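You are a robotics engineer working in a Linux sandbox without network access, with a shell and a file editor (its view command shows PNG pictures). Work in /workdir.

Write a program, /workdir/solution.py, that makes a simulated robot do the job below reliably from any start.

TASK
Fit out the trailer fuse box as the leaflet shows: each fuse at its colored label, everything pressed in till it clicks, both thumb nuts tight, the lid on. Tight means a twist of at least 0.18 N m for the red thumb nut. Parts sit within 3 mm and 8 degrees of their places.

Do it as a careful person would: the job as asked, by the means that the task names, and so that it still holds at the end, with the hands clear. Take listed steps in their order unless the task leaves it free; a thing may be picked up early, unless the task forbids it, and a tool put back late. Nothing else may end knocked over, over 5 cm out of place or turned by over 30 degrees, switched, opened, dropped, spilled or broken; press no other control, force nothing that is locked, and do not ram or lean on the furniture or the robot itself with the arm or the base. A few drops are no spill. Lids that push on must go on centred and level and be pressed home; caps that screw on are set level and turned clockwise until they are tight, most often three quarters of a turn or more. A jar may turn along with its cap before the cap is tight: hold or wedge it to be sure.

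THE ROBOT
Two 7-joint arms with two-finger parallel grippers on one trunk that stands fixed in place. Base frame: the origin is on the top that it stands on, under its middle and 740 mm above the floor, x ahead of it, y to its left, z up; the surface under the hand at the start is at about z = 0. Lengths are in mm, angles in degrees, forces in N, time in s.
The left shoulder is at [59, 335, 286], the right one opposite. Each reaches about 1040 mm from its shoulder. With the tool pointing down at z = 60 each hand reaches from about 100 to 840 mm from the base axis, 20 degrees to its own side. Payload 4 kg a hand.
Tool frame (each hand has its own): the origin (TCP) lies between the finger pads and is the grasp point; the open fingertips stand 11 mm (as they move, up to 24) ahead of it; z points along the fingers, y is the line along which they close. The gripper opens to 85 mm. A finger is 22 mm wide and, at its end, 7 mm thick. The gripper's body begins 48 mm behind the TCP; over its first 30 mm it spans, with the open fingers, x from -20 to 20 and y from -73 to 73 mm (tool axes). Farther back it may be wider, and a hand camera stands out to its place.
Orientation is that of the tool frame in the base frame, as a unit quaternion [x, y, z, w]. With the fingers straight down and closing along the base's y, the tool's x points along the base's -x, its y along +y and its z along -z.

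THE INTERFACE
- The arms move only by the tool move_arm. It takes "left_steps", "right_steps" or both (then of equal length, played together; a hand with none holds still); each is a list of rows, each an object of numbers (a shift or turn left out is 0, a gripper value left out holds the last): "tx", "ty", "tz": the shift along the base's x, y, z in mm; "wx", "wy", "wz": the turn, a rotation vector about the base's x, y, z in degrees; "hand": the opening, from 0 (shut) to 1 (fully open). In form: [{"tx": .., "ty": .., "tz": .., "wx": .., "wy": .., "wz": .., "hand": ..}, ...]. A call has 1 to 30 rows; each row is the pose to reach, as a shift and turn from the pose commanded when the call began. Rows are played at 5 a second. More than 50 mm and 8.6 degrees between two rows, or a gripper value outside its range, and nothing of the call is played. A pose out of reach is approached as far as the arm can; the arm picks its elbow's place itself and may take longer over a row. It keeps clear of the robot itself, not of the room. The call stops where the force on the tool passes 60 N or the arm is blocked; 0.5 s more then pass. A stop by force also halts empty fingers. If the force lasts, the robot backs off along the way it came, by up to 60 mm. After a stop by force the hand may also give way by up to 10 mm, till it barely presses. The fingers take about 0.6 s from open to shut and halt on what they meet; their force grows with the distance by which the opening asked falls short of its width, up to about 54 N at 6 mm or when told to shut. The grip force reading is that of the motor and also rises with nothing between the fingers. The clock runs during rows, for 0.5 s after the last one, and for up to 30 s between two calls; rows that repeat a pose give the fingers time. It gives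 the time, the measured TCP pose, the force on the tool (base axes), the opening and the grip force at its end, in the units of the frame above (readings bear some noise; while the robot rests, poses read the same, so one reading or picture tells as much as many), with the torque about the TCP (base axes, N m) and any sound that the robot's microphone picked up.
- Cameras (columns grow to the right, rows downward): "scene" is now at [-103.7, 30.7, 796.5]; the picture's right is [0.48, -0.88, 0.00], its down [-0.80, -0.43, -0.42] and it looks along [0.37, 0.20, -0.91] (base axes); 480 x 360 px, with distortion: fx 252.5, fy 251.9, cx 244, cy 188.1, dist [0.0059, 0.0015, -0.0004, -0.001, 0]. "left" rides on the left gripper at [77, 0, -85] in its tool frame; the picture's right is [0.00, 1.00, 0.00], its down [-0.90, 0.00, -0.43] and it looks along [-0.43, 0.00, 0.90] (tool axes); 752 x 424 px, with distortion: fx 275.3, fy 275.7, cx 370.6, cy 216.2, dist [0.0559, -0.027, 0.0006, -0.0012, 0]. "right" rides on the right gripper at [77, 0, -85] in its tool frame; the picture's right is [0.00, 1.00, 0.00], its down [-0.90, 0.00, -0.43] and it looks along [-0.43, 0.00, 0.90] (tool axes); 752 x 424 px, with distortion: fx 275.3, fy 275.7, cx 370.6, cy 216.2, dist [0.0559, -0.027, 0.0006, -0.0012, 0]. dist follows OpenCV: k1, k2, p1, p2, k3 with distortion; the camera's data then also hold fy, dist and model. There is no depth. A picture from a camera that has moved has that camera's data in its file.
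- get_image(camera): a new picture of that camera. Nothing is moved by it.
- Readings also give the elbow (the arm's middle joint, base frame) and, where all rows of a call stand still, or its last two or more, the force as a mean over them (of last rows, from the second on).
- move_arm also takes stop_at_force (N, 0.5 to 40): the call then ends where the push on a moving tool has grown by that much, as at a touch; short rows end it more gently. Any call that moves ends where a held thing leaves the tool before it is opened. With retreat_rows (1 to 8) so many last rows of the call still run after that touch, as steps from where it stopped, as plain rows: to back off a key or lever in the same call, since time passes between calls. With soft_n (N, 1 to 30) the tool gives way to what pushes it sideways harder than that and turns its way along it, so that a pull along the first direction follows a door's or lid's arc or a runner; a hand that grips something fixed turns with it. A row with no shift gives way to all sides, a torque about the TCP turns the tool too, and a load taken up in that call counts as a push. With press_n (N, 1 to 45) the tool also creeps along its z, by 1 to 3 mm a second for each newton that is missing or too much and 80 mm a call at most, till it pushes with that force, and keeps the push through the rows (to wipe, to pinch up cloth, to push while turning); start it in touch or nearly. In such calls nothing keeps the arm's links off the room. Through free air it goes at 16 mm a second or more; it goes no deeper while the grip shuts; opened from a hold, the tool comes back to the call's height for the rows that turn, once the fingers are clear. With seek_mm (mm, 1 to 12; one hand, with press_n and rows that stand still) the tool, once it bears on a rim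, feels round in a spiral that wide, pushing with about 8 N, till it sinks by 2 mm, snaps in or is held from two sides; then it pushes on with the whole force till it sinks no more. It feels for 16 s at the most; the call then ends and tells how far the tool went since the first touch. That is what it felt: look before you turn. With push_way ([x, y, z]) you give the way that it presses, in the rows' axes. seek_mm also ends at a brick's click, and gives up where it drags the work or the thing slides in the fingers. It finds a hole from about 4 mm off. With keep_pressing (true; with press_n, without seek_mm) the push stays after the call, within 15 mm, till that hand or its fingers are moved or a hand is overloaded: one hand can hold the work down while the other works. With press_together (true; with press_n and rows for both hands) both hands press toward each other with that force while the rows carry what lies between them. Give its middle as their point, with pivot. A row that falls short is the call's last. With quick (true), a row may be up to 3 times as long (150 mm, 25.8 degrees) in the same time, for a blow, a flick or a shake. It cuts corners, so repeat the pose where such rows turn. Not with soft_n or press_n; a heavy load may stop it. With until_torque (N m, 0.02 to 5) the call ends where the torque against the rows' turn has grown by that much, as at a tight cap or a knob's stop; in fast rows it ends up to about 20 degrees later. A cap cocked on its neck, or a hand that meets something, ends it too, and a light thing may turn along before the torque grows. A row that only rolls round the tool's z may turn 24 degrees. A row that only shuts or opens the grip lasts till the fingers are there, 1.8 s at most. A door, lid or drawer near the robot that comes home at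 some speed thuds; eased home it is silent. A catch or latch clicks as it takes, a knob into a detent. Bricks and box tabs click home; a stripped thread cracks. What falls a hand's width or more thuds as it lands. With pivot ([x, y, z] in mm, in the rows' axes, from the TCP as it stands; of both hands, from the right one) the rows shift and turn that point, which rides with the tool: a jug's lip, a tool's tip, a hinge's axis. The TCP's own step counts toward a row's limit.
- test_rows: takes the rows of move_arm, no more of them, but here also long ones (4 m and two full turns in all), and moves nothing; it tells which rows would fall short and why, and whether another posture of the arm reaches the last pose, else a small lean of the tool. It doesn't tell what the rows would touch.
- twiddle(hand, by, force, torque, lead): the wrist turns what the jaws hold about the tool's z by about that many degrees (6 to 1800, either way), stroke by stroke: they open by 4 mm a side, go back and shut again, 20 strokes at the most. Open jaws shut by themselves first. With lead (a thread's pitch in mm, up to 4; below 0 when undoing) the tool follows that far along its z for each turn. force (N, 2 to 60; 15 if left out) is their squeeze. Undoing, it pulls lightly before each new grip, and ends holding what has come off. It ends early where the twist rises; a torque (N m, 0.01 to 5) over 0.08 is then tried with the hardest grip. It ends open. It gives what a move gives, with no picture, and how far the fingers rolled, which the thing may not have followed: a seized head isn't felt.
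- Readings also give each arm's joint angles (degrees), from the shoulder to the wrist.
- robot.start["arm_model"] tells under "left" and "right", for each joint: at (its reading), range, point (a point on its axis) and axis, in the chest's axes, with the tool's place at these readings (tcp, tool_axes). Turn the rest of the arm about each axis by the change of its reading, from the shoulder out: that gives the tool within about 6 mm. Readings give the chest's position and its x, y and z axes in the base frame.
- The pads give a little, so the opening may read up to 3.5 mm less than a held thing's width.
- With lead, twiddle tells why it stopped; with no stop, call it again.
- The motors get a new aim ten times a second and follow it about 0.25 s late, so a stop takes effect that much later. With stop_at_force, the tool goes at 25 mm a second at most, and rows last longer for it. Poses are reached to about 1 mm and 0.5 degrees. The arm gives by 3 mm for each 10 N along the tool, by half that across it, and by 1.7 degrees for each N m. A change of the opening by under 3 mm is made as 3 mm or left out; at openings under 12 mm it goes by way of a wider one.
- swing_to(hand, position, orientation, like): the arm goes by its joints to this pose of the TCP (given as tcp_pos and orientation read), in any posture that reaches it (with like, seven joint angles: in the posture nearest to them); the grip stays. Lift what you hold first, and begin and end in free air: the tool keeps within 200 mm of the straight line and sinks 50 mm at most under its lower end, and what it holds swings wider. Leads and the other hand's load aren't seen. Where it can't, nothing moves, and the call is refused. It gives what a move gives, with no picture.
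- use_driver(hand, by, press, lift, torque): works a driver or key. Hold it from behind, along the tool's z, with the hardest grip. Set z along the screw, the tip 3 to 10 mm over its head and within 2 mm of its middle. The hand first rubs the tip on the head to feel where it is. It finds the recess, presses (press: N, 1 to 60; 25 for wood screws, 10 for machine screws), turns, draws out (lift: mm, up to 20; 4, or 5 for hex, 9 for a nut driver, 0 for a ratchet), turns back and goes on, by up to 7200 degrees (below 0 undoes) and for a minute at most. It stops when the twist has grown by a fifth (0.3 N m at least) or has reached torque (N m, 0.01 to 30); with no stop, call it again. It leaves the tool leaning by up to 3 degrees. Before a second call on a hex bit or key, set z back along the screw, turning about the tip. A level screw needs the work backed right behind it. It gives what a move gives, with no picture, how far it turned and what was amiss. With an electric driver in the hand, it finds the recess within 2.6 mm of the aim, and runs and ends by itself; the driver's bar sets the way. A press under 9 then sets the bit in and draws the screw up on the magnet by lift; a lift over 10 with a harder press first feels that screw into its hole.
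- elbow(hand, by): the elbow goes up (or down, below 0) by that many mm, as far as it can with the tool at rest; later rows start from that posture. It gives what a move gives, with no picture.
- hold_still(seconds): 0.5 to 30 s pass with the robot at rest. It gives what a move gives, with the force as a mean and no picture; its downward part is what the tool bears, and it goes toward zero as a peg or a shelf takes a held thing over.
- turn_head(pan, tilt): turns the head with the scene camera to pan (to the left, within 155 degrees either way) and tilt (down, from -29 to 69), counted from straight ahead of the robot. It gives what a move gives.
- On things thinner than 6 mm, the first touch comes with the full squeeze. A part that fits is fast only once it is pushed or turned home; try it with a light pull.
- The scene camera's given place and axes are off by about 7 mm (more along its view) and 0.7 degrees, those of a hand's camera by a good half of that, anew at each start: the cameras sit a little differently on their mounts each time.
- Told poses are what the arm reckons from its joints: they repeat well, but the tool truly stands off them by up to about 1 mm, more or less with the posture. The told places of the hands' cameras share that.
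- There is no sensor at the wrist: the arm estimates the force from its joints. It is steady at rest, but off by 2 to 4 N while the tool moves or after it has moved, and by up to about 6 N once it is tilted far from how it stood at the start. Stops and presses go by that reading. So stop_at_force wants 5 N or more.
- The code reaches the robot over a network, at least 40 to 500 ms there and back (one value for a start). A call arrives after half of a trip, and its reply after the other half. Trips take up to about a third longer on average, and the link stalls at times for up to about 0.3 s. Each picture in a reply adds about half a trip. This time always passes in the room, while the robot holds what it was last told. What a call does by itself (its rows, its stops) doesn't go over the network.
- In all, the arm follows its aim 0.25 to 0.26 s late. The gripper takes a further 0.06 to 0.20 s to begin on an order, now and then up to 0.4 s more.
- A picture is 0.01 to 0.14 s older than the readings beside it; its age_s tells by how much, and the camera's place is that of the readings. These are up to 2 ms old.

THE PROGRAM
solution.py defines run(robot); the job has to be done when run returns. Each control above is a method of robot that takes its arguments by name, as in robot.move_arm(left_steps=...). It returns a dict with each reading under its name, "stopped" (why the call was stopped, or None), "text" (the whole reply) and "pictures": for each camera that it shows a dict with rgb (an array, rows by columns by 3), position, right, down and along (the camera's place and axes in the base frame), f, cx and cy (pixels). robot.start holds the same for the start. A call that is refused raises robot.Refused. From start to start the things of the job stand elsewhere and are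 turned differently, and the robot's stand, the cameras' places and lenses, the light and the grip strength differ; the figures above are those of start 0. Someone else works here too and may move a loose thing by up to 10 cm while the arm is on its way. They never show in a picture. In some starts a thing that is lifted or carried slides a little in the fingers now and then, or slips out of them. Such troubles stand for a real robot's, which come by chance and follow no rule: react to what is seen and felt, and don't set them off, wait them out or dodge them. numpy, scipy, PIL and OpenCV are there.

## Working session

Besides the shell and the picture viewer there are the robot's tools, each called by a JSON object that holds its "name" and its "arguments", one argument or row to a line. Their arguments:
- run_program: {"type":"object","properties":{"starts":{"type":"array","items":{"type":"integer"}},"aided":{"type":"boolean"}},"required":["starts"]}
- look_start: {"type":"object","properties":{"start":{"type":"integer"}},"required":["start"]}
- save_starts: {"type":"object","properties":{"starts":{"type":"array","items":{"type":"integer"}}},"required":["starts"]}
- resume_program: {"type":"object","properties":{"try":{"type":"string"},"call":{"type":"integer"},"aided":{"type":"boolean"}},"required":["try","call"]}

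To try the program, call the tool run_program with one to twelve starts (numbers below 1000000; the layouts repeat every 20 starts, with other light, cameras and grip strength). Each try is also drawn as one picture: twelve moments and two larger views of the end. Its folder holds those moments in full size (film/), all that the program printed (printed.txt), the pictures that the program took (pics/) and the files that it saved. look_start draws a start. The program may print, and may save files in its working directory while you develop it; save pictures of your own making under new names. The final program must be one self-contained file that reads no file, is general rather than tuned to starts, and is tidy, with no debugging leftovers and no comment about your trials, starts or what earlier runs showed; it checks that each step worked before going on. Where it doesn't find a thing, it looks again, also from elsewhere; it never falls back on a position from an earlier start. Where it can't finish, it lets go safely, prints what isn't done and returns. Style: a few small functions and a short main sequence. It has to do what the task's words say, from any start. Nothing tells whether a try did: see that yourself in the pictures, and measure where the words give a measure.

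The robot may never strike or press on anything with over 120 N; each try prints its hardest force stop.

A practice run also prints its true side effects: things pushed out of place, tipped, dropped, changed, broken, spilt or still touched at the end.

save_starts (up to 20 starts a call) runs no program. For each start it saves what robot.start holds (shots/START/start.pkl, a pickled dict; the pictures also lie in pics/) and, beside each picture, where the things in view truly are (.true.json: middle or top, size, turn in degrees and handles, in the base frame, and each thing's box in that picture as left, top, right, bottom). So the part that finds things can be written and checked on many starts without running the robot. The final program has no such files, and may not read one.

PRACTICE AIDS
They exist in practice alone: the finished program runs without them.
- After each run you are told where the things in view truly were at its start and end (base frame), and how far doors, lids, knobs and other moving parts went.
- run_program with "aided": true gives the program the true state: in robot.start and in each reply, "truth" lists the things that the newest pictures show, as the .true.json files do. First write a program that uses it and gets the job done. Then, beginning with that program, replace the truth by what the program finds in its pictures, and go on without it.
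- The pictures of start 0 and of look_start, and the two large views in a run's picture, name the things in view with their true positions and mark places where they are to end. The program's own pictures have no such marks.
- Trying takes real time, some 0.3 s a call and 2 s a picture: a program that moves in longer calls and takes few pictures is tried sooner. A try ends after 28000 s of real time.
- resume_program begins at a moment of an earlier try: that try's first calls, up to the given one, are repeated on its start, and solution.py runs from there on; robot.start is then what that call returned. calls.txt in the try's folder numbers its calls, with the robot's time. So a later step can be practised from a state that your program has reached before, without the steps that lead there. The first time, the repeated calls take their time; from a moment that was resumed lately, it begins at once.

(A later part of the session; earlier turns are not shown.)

```bash
cd /workdir && cat src/d_bench.py
```

```text
# ---------------------------------------------------------------- moving about the bench

@dataclass(eq=False)
class Part:
    kind: str
    pose: np.ndarray
    measured: bool = False
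    fitted: bool = False
    troubles: int = 0
    tried: tuple = ()

    @property
    def shape(self):
        return SHAPES[self.kind]

    @property
    def middle(self):
        return apply(self.pose, (0, 0, self.shape.top / 2))


class Bench:
    """The two arms and what is known of the things around them."""

    def __init__(self, robot):
        self.robot, self.arms = robot, [Arm(robot, side) for side in SHOULDER]
        self.fixtures, self.parts, self.views, self.blanks = {TRUNK: np.eye(4)}, [], [], defaultdict(list)
        self.ground = self.begun = self.standard = None

    def other(self, arm):
        return self.arms[arm is self.arms[0]]

    def loose(self, kind=None):
        return [part for part in self.parts if not part.fitted and kind in (None, part.kind)]

    def forget(self, part):
        """Notes that a part is not, or no longer, at its place."""
        self.parts.remove(part)
        self.blanks[part.kind].append(part.middle)

    def gap(self, balls, but=(), floor=0):
        things = [*self.fixtures.items(), *((part.shape, part.pose) for part in self.parts if part not in but)]
        return min((balls[:, 2] - balls[:, 3]).min() - floor, *(shape.gap(balls, pose) for shape, pose in things))

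    def room(self, arm, pose, opening, but=()):
        """The clearance of an arm at a pose; below zero if it collides or can't reach."""
        return -np.inf if posture(arm.side, pose) is None else self.gap(arm_balls(arm.side, pose, opening), but)

    def leeway(self, arm, pose, floor=0):
        """The clearance of an arm and of what it carries, from the other hand too."""
        angles = posture(arm.side, pose)
        if angles is None or abs(angles[5]) > WRIST_LIMIT:
            return -np.inf
        balls = arm_balls(arm.side, pose, arm.width)
        if arm.held:
            balls = np.r_[balls, arm.held.shape.balls(pose @ inv(arm.grip.pose))]
        shape, place = self.other(arm).hand()
        return min(self.gap(balls, floor=floor), shape.gap(balls, place))


def way_out(bench, arm, pose, height, pull):
    """Poses that back the tool out to a height, part of the way also toward the shoulder, and the least leeway between them."""
    inward = (SHOULDER[arm.side] - pose[:3, 3]) * (1, 1, 0)
    first, last = (pose @ shift(z=-max(0, z - pose[2, 3]) / max(-pose[2, 2], .5)) for z in (LOWEST_WAY, height))
    last = displaced(last, pull * inward / norm(inward))
    return [first, last], min(bench.leeway(arm, between) for between in np.linspace(first, last, 6)[1:])


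def route(bench, arm, goal):
    """The lowest free way to a goal, else the least tight one, or None: poses that lead out, across (as the joints swing) and in."""
    best, ends = (-6, None), lru_cache(None)(lambda end, height, pull: way_out(bench, arm, (arm.pose, goal)[end], height, pull))
    for height, *pulls in sorted(product((LOWEST_WAY, 150, 200, 260, 330, 400), (0, 150, -100), (0, 150, -100)), key=lambda way: np.abs(way).sum()):
        (out, one), (back, other) = (ends(end, height, pull) for end, pull in enumerate(pulls))
        if min(one, other) - 6 > best[0]:
            first, last = posture(arm.side, out[-1]), posture(arm.side, back[-1])
            first[6] += 360 * np.round((arm.reading("joint angles") - first)[[4, 6]].sum() / 360)
            across = [elbow_and_tool(arm.side, angles)[1] for angles in np.linspace(first, last, int(abs(last - first).max() / 4) + 2)]
            spare = min(one - 6, other - 6, *(bench.leeway(arm, pose, floor=66) - 12 for pose in across))
            best = max(best, (spare, (out, across[1:], [back[0], goal])), key=itemgetter(0))
            if spare > 0:
                break
    return best[1]


def travel(bench, arm, goal, opening=None):
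    """Takes the tool up, across and down to the goal."""
    way = route(bench, arm, goal)
    if not way:
        raise Trouble("there is no free way for the arm")
    out, across, back = way
    if abs(posture(arm.side, across[-1]) - arm.reading("joint angles")).max() > 35:
        arm.go(*out)
        half = len(across) // 2
        if arm.swing(across[-1]):
            across = []
        elif arm.swing(across[half]):
            across = [] if arm.swing(across[-1]) else across[half:]
        out = []
    arm.go(*out, *across[1:-1:2], *across[-1:], *back, opening=opening, rest=1)
    if norm(difference(goal, arm.measured())[0]) > 4:
        raise Trouble("the arm fell short")


def park(bench, arm):
    outward = np.sign(SHOULDER[arm.side][1])
    goal = flat(290, 600 * outward, 170 * outward, 330) @ DOWN
    if norm(difference(arm.pose, goal)[0]) > 5:
        travel(bench, arm, goal, None if arm.held else FULL_OPENING)


def viewpoints(bench, arm, spot, height):
    """Free tool poses from which the hand's camera looks down on a spot, each with its awkwardness."""
    found = []
    for yaw, (ahead, aside), higher in product(range(0, 360, 20), ((40, 0), (-20, 0), (-75, 0), (0, 80), (0, -80)), (0, 70)):
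        pose = flat(*spot[:2], yaw, height + higher) @ shift(-ahead, aside) @ DOWN
        cost = strain(arm.side, pose) + abs(ahead - 40) / 80 + abs(aside) / 80 + higher / 50
        if cost < np.inf and bench.room(arm, pose, FULL_OPENING) > 15:
            found.append((cost, pose))
    return found


def pick_viewpoints(choices, count):
    """A few easy viewpoints from different sides, and their cost."""
    picked, total = [], 0
    for _ in range(count):
        costs = [cost + sum(3 * (pose[:3, 0] @ other[:3, 0] + .5).clip(0) for other in picked) for cost, pose in choices]
        picked += [choices[np.argmin(costs)][1]] if choices else []
        total += min(costs, default=np.inf)
    return total, picked


def look_round(bench, spot, height, count=3, arms=None):
    """Pictures of a spot from several sides, taken by the arm that gets there best."""
    plans = [(*pick_viewpoints(viewpoints(bench, arm, spot, height), count), arm) for arm in arms or bench.arms]
    _, poses, arm = min(plans, key=lambda plan: plan[0] + norm(plan[2].pose[:2, 3] - spot[:2]) / 500)
    views = []
    if poses:
        park(bench, bench.other(arm))
    for pose in sorted(poses, key=lambda pose: posture(arm.side, pose)[6], reverse=bool(arm.reading("joint angles")[6] > 0)):
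        with suppress(Trouble):
            travel(bench, arm, pose, FULL_OPENING)
            views.append(arm.look())
    if not views:
        raise Trouble("no hand gets a view of the place")
    return views
```

```bash
cd /workdir && cat src/c_arm.py src/e_find.py
```

```text
# ---------------------------------------------------------------- arms

SHOULDER = {"left": np.array([60., 330, 286]), "right": np.array([60., -330, 286])}
JOINT_SIGNS = {"left": np.array([-1, 1, 1, 1, 1, 1, 1]), "right": np.array([1, 1, -1, 1, -1, 1, -1])}
UPPER_ARM, FOREARM, HAND_LENGTH, WRIST_LIMIT = 421, 314, 310, 117
FULL_OPENING, LOWEST_WAY, HOVER, HANDOVER_SLACK = 85, 110, 50, 16


def posture(side, pose):
    """The joint angles that reach a tool pose with the elbow straight up, or None."""
    wrist = pose[:3, 3] - HAND_LENGTH * pose[:3, 2] - SHOULDER[side]
    span = norm(wrist)
    if not 250 < span < 722:
        return None
    heading = np.degrees(np.arctan2(wrist[1], wrist[0]))
    bend = np.degrees(np.arccos((span ** 2 - UPPER_ARM ** 2 - FOREARM ** 2) / (2 * UPPER_ARM * FOREARM)))
    lean = np.degrees(np.arccos(wrist[2] / span) - np.arccos((UPPER_ARM ** 2 + span ** 2 - FOREARM ** 2) / (2 * UPPER_ARM * span)))
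    m = (turn(z=heading) @ turn(y=lean + bend)).T @ pose @ turn(z=180)
    swivel, pitch, roll = np.degrees([np.arctan2(m[1, 2], m[0, 2]), np.arccos(np.clip(m[2, 2], -1, 1)), np.arctan2(m[2, 1], -m[2, 0])])
    return np.array([heading, lean, 0, bend, swivel, pitch, roll]) * JOINT_SIGNS[side]


def elbow_and_tool(side, angles):
    heading, lean, twist, bend, swivel, pitch, roll = angles * JOINT_SIGNS[side]
    elbow = shift(*SHOULDER[side]) @ turn(z=heading) @ turn(y=lean) @ turn(z=twist) @ shift(z=UPPER_ARM)
    return elbow[:3, 3], elbow @ turn(y=bend) @ shift(z=FOREARM) @ turn(z=swivel) @ turn(y=pitch) @ turn(z=roll + 180) @ shift(z=HAND_LENGTH)


def strain(side, pose):
    """How awkward a tool pose is for an arm: 0 for an easy one, infinite if it is out of reach."""
    angles = posture(side, pose)
    if angles is None:
        return np.inf
    heading, _, _, bend, swivel, pitch, roll = abs(angles)
    load = np.array([(heading - 70) / 45, (bend - 130) / 15, (55 - bend) / 35, (swivel - 50) / 60,
                     (pitch - 90) / 20, (25 - pitch) / 22, (roll - 110) / 52])
    return np.inf if load.max() > 1 else (load.clip(0) ** 2 + 3 * load.clip(0) ** 8).sum()


@lru_cache(None)
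def hand_balls(opening):
    """Balls (x, y, z, radius) in the tool frame that stand for fingers, gripper body, camera and wrist."""
    balls = [(0, 0, z, 47) for z in range(-115, -340, -25)] + [(0, y, -75, 30) for y in (-30, 0, 30)] + [(x, 0, -98, 34) for x in (50, 78)]
    for low, high in finger_boxes(opening):
        spacing = 4 if high[2] > -10 else 8
        axes = [np.linspace(a, b, int((b - a) / spacing) + 2) for a, b in zip(low, high)]
        balls += [(*p, 0 if spacing == 4 else 2) for p in product(*axes)
                  if p[2] == high[2] or p[0] in (low[0], high[0]) and p[1] in (low[1], high[1])]
    return np.array(balls)


@lru_cache(None)
def hand_shape(opening, with_camera=True):
    boxes = finger_boxes(opening) + [((20, -34, -132), (112, 34, -86))] * with_camera
    return Shape(500, Solid("dark", 0, 0, -340, -75, 84),
                 *[Solid("dark", (a + d) / 2, (b + e) / 2, c, f, d - a, e - b) for (a, b, c), (d, e, f) in boxes])


def arm_balls(side, pose, opening):
    balls = hand_balls(round(opening)).copy()
    balls[:, :3] = apply(pose, balls[:, :3])
    elbow = elbow_and_tool(side, posture(side, pose))[0]
    return np.r_[balls, np.linspace([*elbow, 60], [*apply(pose, (0, 0, -HAND_LENGTH)), 55], 7)]


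class Arm:
    """One arm; it keeps track of the pose last asked for."""

    def __init__(self, robot, side):
        self.robot, self.side, self.reply = robot, side, robot.start
        self.pose = self.measured()
        self.camera, self.box, self.held, self.grip, self.clicked = Camera(), None, None, None, False

    def reading(self, name):
        return np.array(self.reply[f"{self.side}_{name}"], float)

    def measured(self):
        pose = shift(*self.reading("tcp_pos"))
        pose[:3, :3] = Rotation.from_quat(self.reading("orientation")).as_matrix()
        return pose

    @property
    def width(self):
        return float(self.reading("gripper_width"))

    @property
    def carried(self):
        """The pose of the held part."""
        return self.measured() @ inv(self.grip.pose)

    def hand(self, with_camera=True):
        return hand_shape(round(self.width), with_camera), self.measured()

    def look(self):
        picture = self.robot.get_image(camera=self.side)["pictures"][self.side]
        return View(picture, self.camera, self.measured(), self.width)

    def note(self, reply):
        self.reply = reply
        self.clicked |= "snap" in str(reply.get("heard")) or "click" in str(reply.get("heard"))
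        return reply["stopped"]

    def swing(self, pose, like=None):
        """Goes to a pose by the joints; returns whether the robot took the order."""
        try:
            stopped = self.note(self.robot.swing_to(hand=self.side, position=pose[:3, 3].tolist(),
                                                    like=list(posture(self.side, pose) if like is None else like),
                                                    orientation=Rotation.from_matrix(pose[:3, :3]).as_quat().tolist()))
        except self.robot.Refused:
            return False
        self.pose = self.measured() if stopped else pose
        if stopped:
            raise Trouble(stopped)
        return True

    def relax(self):
        """Aims at the pose that the tool really has, which takes off any push."""
        self.pose = self.measured()
        self.swing(self.pose, self.reading("joint angles"))

    def move(self, *waypoints, opening=None, step=48, rest=0, **options):
        """Moves through the waypoints on straight lines; returns why it was stopped, or None."""
        poses, last = [], self.pose
        for goal in waypoints:
            move, rotation = difference(last, goal)
            only_rolls = norm(move) < .01 and norm(np.cross(rotation, last[:3, 2])) < .01
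            count = int(max(norm(move) / step, norm(rotation) / (22 if only_rolls else 8.4)) + .999)
            poses += [displaced(last, move * i / count, rotation * i / count) for i in range(1, count + 1)]
            last = goal
        poses += [last] * rest
        grip = {} if opening is None else {"hand": min(opening / FULL_OPENING, 1)}
        for first in range(0, len(poses), 30):
            rows = [dict(zip(("tx", "ty", "tz", "wx", "wy", "wz"), np.r_[difference(self.pose, p)].tolist()), **grip)
                    for p in poses[first:first + 30]]
            stopped = self.note(self.robot.move_arm(**{f"{self.side}_steps": rows}, **options))
            if stopped:
                self.relax()
                return stopped
            self.pose = poses[first:first + 30][-1]

    def go(self, *waypoints, **options):
        """A move that has to run to its end."""
        stopped = self.move(*waypoints, **options)
        if stopped:
            raise Trouble(stopped)


def finger_tips(opening):
    """How far the fingertips stand ahead of the TCP."""
    return np.interp(opening, (0, 10, 28, 42, 60, 85), (23.6, 23.5, 22.3, 20.8, 17.6, 11))


def finger_boxes(opening):
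    """Lower and upper corners, in the tool frame, of boxes that hold the fingers."""
    inner, tip = opening / 2, finger_tips(opening)
    parts = [(11, 0, 7.5, tip - 38, tip), (11, 0, 13.5, tip - 44, tip - 7), (16, 0, 33, tip - 62, tip - 40), (19.5, 0, 52 - inner / 2, -75, tip - 52)]
    return [((-x, min(ys), back), (x, max(ys), front)) for x, near, far, back, front in parts
            for ys in ((inner + near, inner + far), (-inner - near, -inner - far))]


# ---------------------------------------------------------------- finding the things

NEEDED = Counter([kind for kind, _ in SOCKETS + HOLDERS] + ["main fuse", "nut", "nut", "lid"])
GLIMPSE, CLOSE_LOOK, LAST_RESORT, STILL_THERE = .15, .28, .19, .15


def survey(bench, x=330):
    """Pictures of the whole table from high up."""
    views = []
    for arm in sorted(bench.arms, key=lambda arm: abs(arm.pose[1, 3])):
        outward = np.sign(SHOULDER[arm.side][1])
        for y, yaw in ((150, 90), (150, -90), (450, -90), (450, 90)):
            with suppress(Trouble):
                travel(bench, arm, flat(x, y * outward, yaw * outward, 380) @ DOWN, FULL_OPENING)
                views.append(arm.look())
        park(bench, arm)
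    return views


def balance_colours(camera, views):
    """Takes the grey of the table as the camera's white."""
    points = grid_points(0)[::7]
    points = points[(abs(points[:, :2] - (280, 100)) < (220, 450)).all(1)]
    colours = np.concatenate([sample(v.rgb, v.project(points[v.sees(points)])[None])[0] for v in views if v.camera is camera]) + np.float32(1)
    camera.cast = np.median(colours / colours.mean(1, keepdims=True), 0)
    View.layer.cache_clear()


def measure_box(arm, views, box):
    """The box as this arm sees it; its camera's offset is fitted along with it."""
    views = [view for view in views if view.camera is arm.camera and view.sees(apply(box, BOX.edges[:, :3])).mean() > .4]
    guides = [climb(BOX, [view], box, (4, 4, 3, 0, 0, 1), (4, 3, 2, 2, 1, 1), 50)[1] for view in views]
    return fit_edges(BOX, views, box, arm.camera, guides)


def place_leaflet(bench, box):
    rows = [np.array([box @ flat(x, y, yaw) @ LEAFLET_LEAN for x, y in product(np.r_[180:330:8, 100:180:8], np.r_[0:160:10, -160:0:10])])
            for yaw in range(-24, 25, 3)]
    leaflet = np.concatenate(rows)[np.argmax([likeness(LEAFLET, bench.views, poses, 3) for poses in rows])]
    bench.fixtures[LEAFLET_AND_STAND] = climb(LEAFLET, bench.views, leaflet, (4, 4, 0, 0, 0, 1), (3, 2, 2))[1]


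def place_box(bench):
    """Finds the box and calibrates both hands' cameras on it."""
    for x in (330, 250, 420):
        bench.views += survey(bench, x)
        for arm in bench.arms:
            balance_colours(arm.camera, bench.views)
        box, quality = rough_place(bench.views, BOX.solids, 22, range(0, 360, 3))
        if quality > .55:
            break
    else:
        raise Trouble("the fuse box is not in sight")
    place_leaflet(bench, box)
    for arm in bench.arms:
        bench.views += look_round(bench, apply(box, (0, -30, 0)), 165, arms=[arm])
        arm.box, arm.camera.doubt = measure_box(arm, bench.views, box), 2
    if norm(np.ravel(difference(*(arm.box for arm in bench.arms)))) > 4:
        raise Trouble("the two hands don't agree on the place of the fuse box")
    bench.fixtures[BOX] = bench.fixtures[CABLE] = arm.box
    place_leaflet(bench, arm.box)


def place_rack(bench):
    """Finds the rack and looks at it from close by; returns these views."""
    box = bench.fixtures[BOX]
    rack = rough_place(bench.views, RACK.solids[:3], 22, heading_of(box) + np.arange(-42, 43, 3), box[:2, 3], 600, (.3, 2, 2))[0]
    rack = max((climb(RACK, bench.views, rack @ turn(z=yaw), (8, 8, 0, 0, 0, 2), (4, 3, 2, 2, 1), 60) for yaw in (-10, 0, 10)), key=itemgetter(0))[1]
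    views = look_round(bench, apply(rack, (-30, 0, 0)), 165)
    bench.fixtures[RACK] = climb(RACK, views, rack, (1.5, 1.5, 0, 0, 0, .5), (2, 2, 1, 1, 1), 60)[1]
    bench.ground = height_map([(shape, bench.fixtures[shape]) for shape in (BOX, CABLE, RACK)])
    return views


def stock_rack(bench, views):
    """Notes the parts that stand at their places in the rack."""
    for kinds, x, y in RACK_PLACES:
        place, fits = bench.fixtures[RACK] @ shift(x, y, 22), []
        for kind in kinds:
            score, pose = climb(BODIES.get(SHAPES[kind], SHAPES[kind]), best_views(views, place[:3, 3]), place, (1, 1, 0, 0, 0, 1), (2, 1, 1), 40)
            fits.append((score - .13 * (kind == "breaker"), Part(kind, pose, measured=True)))
        score, part = max(fits, key=itemgetter(0))
        if score > .11:
            bench.parts.append(part)


def best_views(views, spot):
    around = spot + 20 * np.array([(1, 0, 0), (-1, 0, 0), (0, 1, 0), (0, -1, 0)])
    return sorted((view for view in views if view.sees(around).all()), key=lambda view: norm(view.pose[:3, 3] - spot))[:3]


def is_open(bench, spot):
    """Whether a spot near the box might hold a part that isn't known yet."""
    taken = [(shape, pose) for shape, pose in bench.fixtures.items() if shape is not RACK] + [(part.shape, part.pose) for part in bench.parts]
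    return (norm(apply(inv(bench.fixtures[BOX]), spot) - (0, -130, 0)) < 560
            and all(shape.gap(np.r_[spot, 0][None], pose) > 2 for shape, pose in taken))


def likely_spots(bench, views, kind, near):
    """Where the views may show a part of this kind, the likeliest first. A flasher that stands on its head shows white only."""
    paints, box = {"teal": 1, "white": .25} if kind == "flasher" else {SHAPES[kind].solids[0].paint: 1}, bench.fixtures[BOX]
    heights = cv2.dilate(bench.ground[::GRID_STEP, ::GRID_STEP], np.ones((5, 5))) + (7 if kind in FUSES else 17)
    focus, span, blanks = (apply(box, (0, -280, 0)), 3000, bench.blanks[kind]) if near is None else (near, 600, [])
    rated = [(norm((spot - focus)[:2]) / span - weight * strength, spot) for paint, weight in paints.items()
             for strength, spot in patches(views, paint, heights, [(solid, box) for solid in BOX.solids if solid.paint == paint != "mirror"])]
    return [spot for _, spot in sorted(rated, key=itemgetter(0))
            if is_open(bench, spot) and best_views(views, spot) and all(norm((spot - blank)[:2]) > 20 for blank in blanks)]


def take_stock(bench, views, kind, near=None, least=GLIMPSE):
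    """Notes the likeliest places of the parts of a kind that are still missing; fresh views, near a spot, also overrule earlier guesses."""
    missing = NEEDED[kind] - sum(part.kind == kind and (near is None or part.measured) for part in bench.parts)
    if missing > 0 and kind == "lid":
        pose, quality = rough_place(views, SHAPES[kind].solids, 60, range(0, 180, 5), weights=(1, 6, 6))
        bench.parts += [Part(kind, pose)] * bool(quality > .3)
    elif missing > 0:
        spots = likely_spots(bench, views, kind, near)[:missing + (6 if near is None else 2)]
        fits = [(*recognise(kind, best_views(views, spot), spot, bench.ground), spot) for spot in spots]
        for score, pose, spot in sorted(fits, key=lambda fit: fit[1][2, 3] / 300 - fit[0]):
            part = Part(kind, pose)
            if missing and score > least and is_open(bench, part.middle):
                bench.parts.append(part)
                missing -= 1
            elif missing and near is None:
                bench.blanks[kind].append(spot)


def measure(bench, part, views):
    """Fits a part anew to close views of its place; forgets it if it isn't there."""
    if part.kind == "lid":
        score, pose = climb(part.shape, views, part.pose, (8, 8, 0, 0, 0, 4), (4, 4, 3, 3, 2, 2, 1, 1))
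    else:
        score, pose = recognise(part.kind, views, part.middle, bench.ground)
    if score > bench.standard / (2 if part.kind == "lid" else 1):
        part.pose, part.measured = pose, True
    else:
        bench.forget(part)


def measure_around(bench, spot, views):
    for part in bench.loose():
        if not part.measured and norm(part.middle - spot) < 70:
            measure(bench, part, views)


def examine(bench, part):
    """Looks at a part and its neighbours from close by, and there also for more of its kind. One out of all view is forgotten."""
    spot = part.middle
    try:
        views = look_round(bench, spot, 175 if part.kind == "lid" else 112)
    except Trouble:
        return bench.forget(part)
    measure_around(bench, spot, views)
    take_stock(bench, views, part.kind, spot, CLOSE_LOOK)
    measure_around(bench, spot, views)


def find(bench, kind):
    """A loose part of a kind, measured from close by. If none is known, it looks again, from elsewhere and less strictly."""
    for x in (330, 230, 430, None):
        for _ in range(4):
            if not bench.loose(kind):
                take_stock(bench, bench.views, kind)
            for part in sorted(bench.loose(kind), key=lambda part: not part.measured)[:1]:
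                if not part.measured:
                    examine(bench, part)
                if part.measured:
                    return part
        if x:
            bench.views, bench.blanks, bench.standard = survey(bench, x), defaultdict(list), max(bench.standard - .04, LAST_RESORT)
    raise Trouble(f"no {kind} is to be found")


def get_bearings(bench):
    """Finds the box, the leaflet, the rack and the loose parts."""
    bench.parts, bench.views = [], []
    place_box(bench)
    views = place_rack(bench)
    stock_rack(bench, views)
    bench.views += views
    for kind in sorted(NEEDED, key=lambda kind: kind == "relay"):
        take_stock(bench, bench.views, kind)
```

```bash
cd /workdir && cat src/f_handle.py
```

```text
# ---------------------------------------------------------------- picking up, handing over, setting down

SLID, DRAG = .05, 35
LIGHT_PUSH, FEELING_PUSH, FIRM_PUSH = 8, 22, 52
AXES = np.eye(3)


@dataclass(eq=False)
class Grip:
    """A pose of the tool in a part's frame. It serves to "fit" the part, to "hand over", to "push" it home or only to "shift" it."""
    use: str
    pose: np.ndarray
    width: float
    cost: float = 0


def make_grips(use, closing, approach, tips, width, cost=0):
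    """The two grips, half a turn apart, that put the middle of the fingertips at a point."""
    pose = shift(*np.subtract(tips, finger_tips(width) * np.array(approach)))
    pose[:3, :3] = np.transpose([np.cross(closing, approach), closing, approach])
    return [Grip(use, pose @ turn(z=roll), width, cost) for roll in (0, 180)]


def all_round(found):
    return [replace(grip, pose=turn(z=roll) @ grip.pose) for roll in range(0, 360, 45) for grip in found]


@lru_cache(None)
def fitting_grips(kind):
    """Grips by the top of a part, straight or a little tilted."""
    axis, tips, width = {"relay": (1, 13, 28), "flasher": (1, 16, 28), "breaker": (0, 13, 9), "main fuse": (0, 2, 22), "nut": (0, 6, 26.2),
                         "lid": (0, 61, 14)}.get(kind, (0, 8.5, 9))
    found = [grip for tilt in (0, 15, -15, 28, -28)
             for grip in make_grips("fit", AXES[axis], -turn(*AXES[axis] * tilt)[:3, 2], (0, 0, tips + abs(tilt) / 7), width, abs(tilt) / 5)]
    return all_round(found[:1]) if kind == "nut" else found


@lru_cache(None)
def passing_grips(kind):
    """Grips from the side or from below that leave the top of a part free for the other hand."""
    shape, (x, y, z), found = SHAPES[kind], AXES, []
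    if kind == "nut":
        found = all_round(make_grips("hand over", y, x, (5, 0, 10), 26.2, 3) + make_grips("hand over", x, z, (0, 0, 15), 26.2, 3)[:1])
    elif kind == "main fuse":
        for sign in (1, -1):
            found += make_grips("hand over", y, sign * x, (sign * 5, 0, 15), 28, 3) + make_grips("hand over", x, z, (0, sign * 28, 8), 18, 3)
    elif kind != "lid":
        for axis, sign, depth in product((1,), (1, -1), (3.5, 2)) if kind in FUSES else product((0, 1), (1, -1), (7, 2)):
            approach = sign * AXES[1 - axis]
            tips = shape.middle * AXES[axis] + depth * approach + (0, 0, 0 if kind == "relay" and axis else 2.5)
            found += make_grips("hand over", AXES[axis], approach, tips, 2 * shape.half[axis], 3 + 2 * (depth < 3))
    if kind in FUSES:
        for closing, approach, tips, width in ((y, z, (0, 0, 10), 29), (x, y, (0, 3.5, -6), 9), (x, -y, (0, -3.5, -6), 9)):
            found += make_grips("hand over", closing, approach, tips, width, 5)
    return found


@lru_cache(None)
def shifting_grips(kind):
    """Grips from all sides, also shallow ones and off the middle, that get a part out of an awkward place."""
    shape, found = SHAPES[kind], []
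    for axis, angle, depth, aside in product(range(3), range(0, 360, 15), (7, 3.5, 1, -1.5), (0, 9, -9)):
        closing = AXES[axis]
        approach = turn(*closing * angle)[:3, :3] @ np.roll(closing, 1)
        across = np.cross(closing, approach)
        tips = (0, 0, shape.top / 2) + depth * approach + aside * across
        points = shape.edges[:, :3] - tips
        span = points[(points @ approach < 0) & (abs(points @ across) < 11.5), axis]
        if span.size and np.ptp(span) < 50:
            found += make_grips("shift", closing, approach, tips + closing * (span.min() + span.max()) / 2, np.ptp(span),
                                abs(aside) / 4 - depth / 2 + (axis == 2))
    return found


@lru_cache(None)
def pushing_grips(kind):
    """Ways to set the fingertips on the top of a part; on a breaker they keep beside its button."""
    top = (0, 0, SHAPES[kind].top - 3 * (kind == "breaker"))
    return make_grips("push", (0, 1, 0), (0, 0, -1), top, 14) + make_grips("push", (1, 0, 0), (0, 0, -1), top, 0, 1) * (kind != "breaker")


def pick_options(bench, part, choice, least):
    """The ways to take a part with a choice of grips and a least clearance: cost, arm, grip and opening, the best first."""
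    options = []
    for arm, grip in product(bench.arms, choice):
        pose = part.pose @ grip.pose
        if pose[2, 2] > -.6:
            continue
        cost = grip.cost + strain(arm.side, pose) + 6 * (1 + pose[2, 2]) + norm(arm.pose[:2, 3] - pose[:2, 3]) / 800 + 3 * part.tried.count(grip)
        if (cost < np.inf and bench.room(arm, pose, grip.width, [part]) > least
                and bench.room(arm, pose @ shift(z=-HOVER), grip.width + 16, [part]) > 4):
            for slack in (16, 11, 7):
                room = min(bench.room(arm, shift(z=4) @ pose, grip.width + slack, [part]), 4)
                if min(room - .3, bench.room(arm, pose, grip.width + slack, [part])) > least:
                    options.append((cost + 1.5 * (4 - room) + (16 - slack) ** 2 / 19, arm, grip, grip.width + slack))
    return sorted(options, key=itemgetter(0))


def seat_options(bench, arm, grip, seats):
    """The seats (in the box's frame) that an arm can serve with a grip, each with its cost, the best first."""
    poses = [(arm.box @ seat @ grip.pose, seat) for seat in seats]
    options = [(strain(arm.side, pose) + strain(arm.side, shift(z=40) @ pose), seat) for pose, seat in poses
               if bench.room(arm, shift(z=3) @ pose, grip.width + 6, bench.loose()) > (-2 if arm.held else 0)]
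    return sorted((option for option in options if option[0] < np.inf), key=itemgetter(0))


def meeting_options(bench, giver, kind, grip, seats):
    """The ways to hand a part over: cost, the giver's tool pose and the taker's grip, the best first."""
    taker, options = bench.other(giver), []
    toward = np.sign(SHOULDER[taker.side][1])
    for other in [other for other in fitting_grips(kind) if not other.cost]:
        relative = inv(grip.pose) @ other.pose
        balls = [hand_balls(round(other.width + slack)) for slack in (0, HANDOVER_SLACK)]
        seat_costs = [cost for cost, _ in seat_options(bench, taker, other, seats)]
        if not seat_costs or min(hand_shape(round(grip.width)).gap(some, inv(relative)) for some in balls) < .5:
            continue
        for x, y, z, yaw in product((290, 350, 410), (0, 70, -70), (150, 210), (0, 20, -20)):
            for roll in (90, -90):
                pose = flat(x, y, yaw, z) @ turn(x=(45 if relative[2, 2] > -.7 else 90) * toward) @ DOWN @ turn(z=roll)
                if (pose @ relative)[2, 2] < .3:
                    cost = strain(giver.side, pose) + strain(taker.side, pose @ relative) + strain(taker.side, pose @ relative @ shift(z=-HOVER))
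                    options.append((cost + seat_costs[0] + z / 100 + abs(yaw) / 40 + abs(y) / 200, pose, other))
    for cost, pose, other in sorted(options, key=itemgetter(0)):
        taking = pose @ inv(grip.pose) @ other.pose
        if cost < np.inf and min(bench.gap(arm_balls(arm.side, at, 40), floor=66) for arm, at in ((giver, pose), (taker, taking))) > 14:
            yield cost, pose, other


def plan_pick(bench, part, seats):
    """The best way to take a part straight toward its seat, or None."""
    for _, arm, grip, opening in pick_options(bench, part, fitting_grips(part.kind) + passing_grips(part.kind), .2):
        if part.tried.count(grip) < 2 and (seat_options(bench, arm, grip, seats) if grip.use == "fit" else
                                           any(meeting_options(bench, arm, part.kind, grip, seats))):
            return arm, grip, opening


def plan_shift(bench, part):
    """The best way to take a part only to lay it down elsewhere, if need be with the fingers brushing something; or None."""
    for least in (.2, -2):
        for _, arm, grip, opening in pick_options(bench, part, fitting_grips("lid") if part.kind == "lid" else shifting_grips(part.kind), least):
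            return arm, grip, opening


def close_look(bench, arm):
    """A picture in which the hands hide only what is really behind them."""
    view = arm.look()
    view.blockers = [each.hand(each is not arm) for each in bench.arms if norm(each.pose[:3, 3] - arm.pose[:3, 3]) < 250]
    return view


def confirm(bench, arm, part):
    """Checks with one picture that a part is where it is thought to be; returns its exact pose."""
    shape = BODIES.get(part.shape, part.shape) if part.pose[2, 2] > .95 else part.shape
    score, pose = climb(shape, [close_look(bench, arm)], part.pose, (1, 1, 0, 0, 0, 1.5), (2, 1, 1, 1), 60)
    if (score < STILL_THERE / (2 if part.kind == "lid" else 1)
            or norm(apply(pose, shape.middle) - apply(part.pose, shape.middle)) > 4 + shape.top / 30):
        raise Trouble("it isn't where it should be")
    return part.pose if part.kind == "lid" else pose


def shut(arm, grip):
    """Shuts the fingers and returns the grip that they got: one that is somewhat off its width serves only to shift the part."""
    arm.go(opening=0, rest=2)
    misfit = abs(arm.width - grip.width)
    if not still_holds(arm) or misfit > 4.5 and grip.use != "shift":
        raise Trouble("the fingers didn't get hold of it")
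    return grip if misfit < 1.7 else replace(grip, use="shift")


def let_go(arm, back=HOVER, slack=9):
    arm.held = None
    arm.go(opening=arm.width + slack, rest=2)
    arm.go(arm.pose @ shift(z=-back))


def grasp(arm, part, grip, opening):
    """Goes in on a part from close over it and takes hold of it."""
    goal = part.pose @ grip.pose
    arm.go(goal @ shift(z=-HOVER), opening=opening, rest=1)
    if arm.move(goal, stop_at_force=12, rest=1) and norm(difference(goal, arm.pose)[0]) > 3:
        raise Trouble("the fingers met something on their way")
    grip = shut(arm, grip)
    actual = inv(part.pose) @ arm.measured()
    actual = actual @ shift(y=(inv(actual) @ grip.pose)[1, 3])
    actual[:3, :3] = grip.pose[:3, :3]
    arm.held, arm.grip = part, replace(grip, pose=actual)


def pick(bench, arm, part, grip, opening):
    """Lifts a part. After a miss it has just been examined anew, so the last check, from where it may be hidden, is left out.

    If the fingers then shut on nothing, the part was only imagined."""
    part.tried += (grip,)
    park(bench, bench.other(arm))
    travel(bench, arm, part.pose @ grip.pose @ shift(z=-HOVER), max(opening, 40))
    part.measured = False
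    if len(part.tried) % 2:
        part.pose = confirm(bench, arm, part)
    try:
        grasp(arm, part, grip, opening)
    finally:
        if arm.held or len(part.tried) > 1 and not still_holds(arm):
            bench.forget(part)
    arm.go(shift(z=HOVER) @ arm.pose, step=25)


def still_holds(arm):
    return arm.width > 5


def check_hold(arm, views):
    """Looks whether the held part has slid between the pads, and if so, notes where it sits now."""
    if not still_holds(arm):
        raise Trouble("it slipped out of the fingers")
    tool, shape = arm.measured(), arm.held.shape
    expected, axes = arm.carried, np.kron(np.eye(2), tool[:3, :3].T)
    settled = climb(shape, views, expected, np.diag((.4, .4, .4, 0, 0, 0)) @ axes, (1, 1), 40)[0]
    starts = [displaced(expected, (0, 0, -drop)) for drop in (0, 5)]
    score, pose = max((climb(shape, views, start, np.diag((2, .4, 2, 0, 5, 0)) @ axes, (3, 2, 2, 1, 1, 1)) for start in starts), key=itemgetter(0))
    if score > settled + SLID and norm(shape.balls(pose) - shape.balls(expected), axis=1).max() > 3.5:
        arm.grip = replace(arm.grip, pose=inv(pose) @ tool)


def check_roll(arm):
    """Notes how far the round flasher has rolled between the pads, by the lower edge of its base against the dark socket."""
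    view, rolls = arm.look(), [flat(x, 0, roll) for x, roll in product(np.arange(-6, 6.1, .5), range(-35, 36))]
    front = 14 * np.sign((inv(arm.carried) @ view.pose)[0, 3])
    edge, brightness = view.project(np.linspace((front, -13, 0), (front, 13, 0), 14), arm.carried @ rolls), view.layer(.7)[..., 0]
    contrast = (sample(brightness, edge + (0, 1)) - sample(brightness, edge - (0, 1))).mean(1)
    arm.grip = replace(arm.grip, pose=turn(z=-heading_of(rolls[contrast.argmax()])) @ arm.grip.pose)


def hand_over(bench, giver, meeting, grip):
    """Lets the other hand take the part by its top."""
    taker, part = bench.other(giver), giver.held
    travel(bench, giver, meeting)
    travel(bench, taker, meeting @ inv(giver.grip.pose) @ grip.pose @ shift(z=-HOVER), 50)
    check_hold(giver, [close_look(bench, arm) for arm in bench.arms])
    goal = giver.carried @ grip.pose
    taker.go(goal @ shift(z=-30), opening=grip.width + HANDOVER_SLACK, rest=1)
    taker.go(goal, stop_at_force=12, rest=1)
    taker.held, taker.grip = part, shut(taker, grip)
    let_go(giver, slack=24)
    park(bench, giver)


def resting_poses(kind):
    """Poses, each with its cost, in which a part may be left on the table."""
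    handy = [(0, 90), (0, -90)] if kind in FUSES else [(90, 0), (-90, 0), (0, 90)] if kind in ("relay", "flasher") else [(0, 0)]
    tilts = handy if kind == "lid" else [(0, 0), (0, 90), (0, -90), (0, 180), (90, 0), (-90, 0)]
    return [(9 * (tilt not in handy), turn(z=yaw) @ turn(*tilt) @ shift(*-SHAPES[kind].middle)) for tilt in tilts for yaw in range(0, 360, 30)]


def free_spots(bench, radius):
    """Places on the table with room all round them, the roomiest and handiest for both arms first."""
    rated = [(bench.gap(np.array([(*spot, 10, radius)]), floor=-200), spot) for spot in product(range(130, 520, 30), range(-300, 700, 30))]
    return [spot for gap, spot in sorted(rated, key=lambda one: norm(np.subtract(one[1], (300, 0))) - 8 * one[0]) if gap > 0]


def lowest(balls):
    return (balls[:, 2] - balls[:, 3]).min()


def laying_option(bench, arm, spot):
    """The best tool pose that lays the held part on a spot, as nearly at rest as the grip allows, and the part as it will lie; or None."""
    part, options = arm.held, []
    for (cost, rest), lean in product(resting_poses(part.kind), (0, 20, -20, 40, -40)):
        pose = shift(*spot, 15) @ displaced(rest, (0, 0, 0), lean * (rest @ arm.grip.pose)[:3, 1]) @ arm.grip.pose
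        if pose[2, 2] < -.55 and posture(arm.side, pose) is not None:
            pose = shift(z=1 - lowest(np.r_[part.shape.balls(pose @ inv(arm.grip.pose)), arm_balls(arm.side, pose, arm.width)])) @ pose
            options.append((cost + strain(arm.side, pose) + abs(lean) / 8 + 3 * (1 + pose[2, 2]), pose, rest))
    for cost, pose, rest in sorted(options, key=itemgetter(0))[:12]:
        if (cost < np.inf and bench.room(arm, shift(z=5) @ pose, arm.width + 14) > 4
                and all(route(bench, arm, way) for way in (shift(z=HOVER) @ pose, pose @ shift(z=-HOVER)))):
            return pose, Part(part.kind, shift(*spot, -lowest(part.shape.balls(rest))) @ rest)


def set_down(bench, arm, seats):
    """Lays the held part on the table, if possible where it can be taken toward its seat."""
    spots = free_spots(bench, norm(arm.held.shape.half[:2]) + (10 if arm.held.kind == "lid" else 30))
    chosen = None
    for option in islice(filter(None, (laying_option(bench, arm, spot) for spot in spots[:120:4])), 10):
        chosen = chosen or option
        if not seats or plan_pick(bench, option[1], seats):
            chosen = option
            break
    if not chosen:
        raise Trouble("there is no room to lay it down")
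    travel(bench, arm, shift(z=HOVER) @ chosen[0])
    arm.move(chosen[0], stop_at_force=10)
    bench.parts.insert(0, chosen[1])
    let_go(arm, slack=14)


def ease_of_drag(bench, part, way):
    """How many grips would get at a part after it has slid some way; below zero, how deep it would run into something."""
    gap = min(bench.gap(part.shape.balls(displaced(part.pose, share * way + (0, 0, 3)))) for share in (.3, .6, 1))
    return gap if gap < 0 else len(pick_options(bench, replace(part, pose=displaced(part.pose, way)), shifting_grips(part.kind), .2))


def drag(bench, part):
    """Sets the shut fingertips on a part that is hemmed in, and drags it to where the most grips get at it."""
    bench.forget(part)
    ways = [DRAG * turn(z=yaw)[:3, 0] for yaw in range(0, 360, 15)]
    ease, way = max(((ease_of_drag(bench, part, way), way) for way in ways), key=itemgetter(0))
    height = part.shape.balls(part.pose)[:, 2].max() + finger_tips(0)
    stances = product(bench.arms, [flat(*part.middle[:2], yaw, height) @ DOWN for yaw in range(0, 360, 15)])
    room, arm, pose = max(((min(8, *(bench.room(arm, displaced(pose, share * way), 0) for share in (0, .5, 1))) - strain(arm.side, pose), arm, pose)
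                           for arm, pose in stances), key=itemgetter(0))
    if min(ease, room) < -2:
        raise Trouble("no hand gets at it")
    part = Part(part.kind, part.pose)
    bench.parts.insert(0, part)
    park(bench, bench.other(arm))
    travel(bench, arm, shift(z=HOVER) @ pose, 0)
    arm.move(shift(z=-8) @ pose, stop_at_force=6)
    arm.move(displaced(arm.pose, way), step=3, press_n=LIGHT_PUSH)
    part.pose = displaced(part.pose, .7 * way)
    arm.relax()
    arm.go(shift(z=HOVER) @ arm.pose)


def take(bench, kind, seats):
    """Picks up a part of a kind. If no hand gets at it, it picks up a neighbour that is in the way, or else drags the part clear."""
    wanted = find(bench, kind)
    plan, around = plan_pick(bench, wanted, seats), np.r_[wanted.middle, 20][None]
    for part in sorted(bench.loose(), key=lambda part: norm(part.middle - wanted.middle)):
        if part.shape.gap(around, part.pose) < 30:
            if not part.measured:
                return examine(bench, part)
            plan = plan or len(part.tried) < 4 and plan_shift(bench, part)
            if plan:
                return pick(bench, plan[0], part, *plan[1:])
    drag(bench, wanted)


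def fetch(bench, kind, seats):
    """Gets a part of a kind into a hand that can fit it; returns that arm."""
    for _ in range(10):
        arm = next((arm for arm in bench.arms if arm.held), None)
        use = arm and arm.held.kind == kind and arm.grip.use
        meeting = use == "hand over" and next(meeting_options(bench, arm, kind, arm.grip, seats), None)
        if not arm:
            take(bench, kind, seats)
        elif use == "fit" and seat_options(bench, arm, arm.grip, seats):
            return arm
        elif meeting:
            hand_over(bench, arm, *meeting[1:])
        else:
            set_down(bench, arm, use and seats)
    raise Trouble("it doesn't come to lie well")


def recover(bench):
    """After a trouble: backs the hands off and looks for what they have lost. A part that gives trouble twice gets a new grip."""
    for arm in sorted(bench.arms, key=lambda arm: arm.held is not None):
        arm.relax()
        if arm.held:
            arm.move(opening=0, rest=2)
        if arm.held and still_holds(arm) and not arm.move(shift(z=max(1, LOWEST_WAY - arm.pose[2, 3])) @ arm.pose, stop_at_force=40):
            arm.held.troubles += 1
            arm.grip = replace(arm.grip, use=arm.grip.use if arm.held.troubles % 2 else "shift")
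        elif arm.held or arm.pose[2, 3] < 320:
            lost, spot = arm.held, arm.pose[:3, 3] * (1, 1, 0)
            let_go(arm)
            if lost:
                take_stock(bench, look_round(bench, spot, 230), lost.kind, spot)
```

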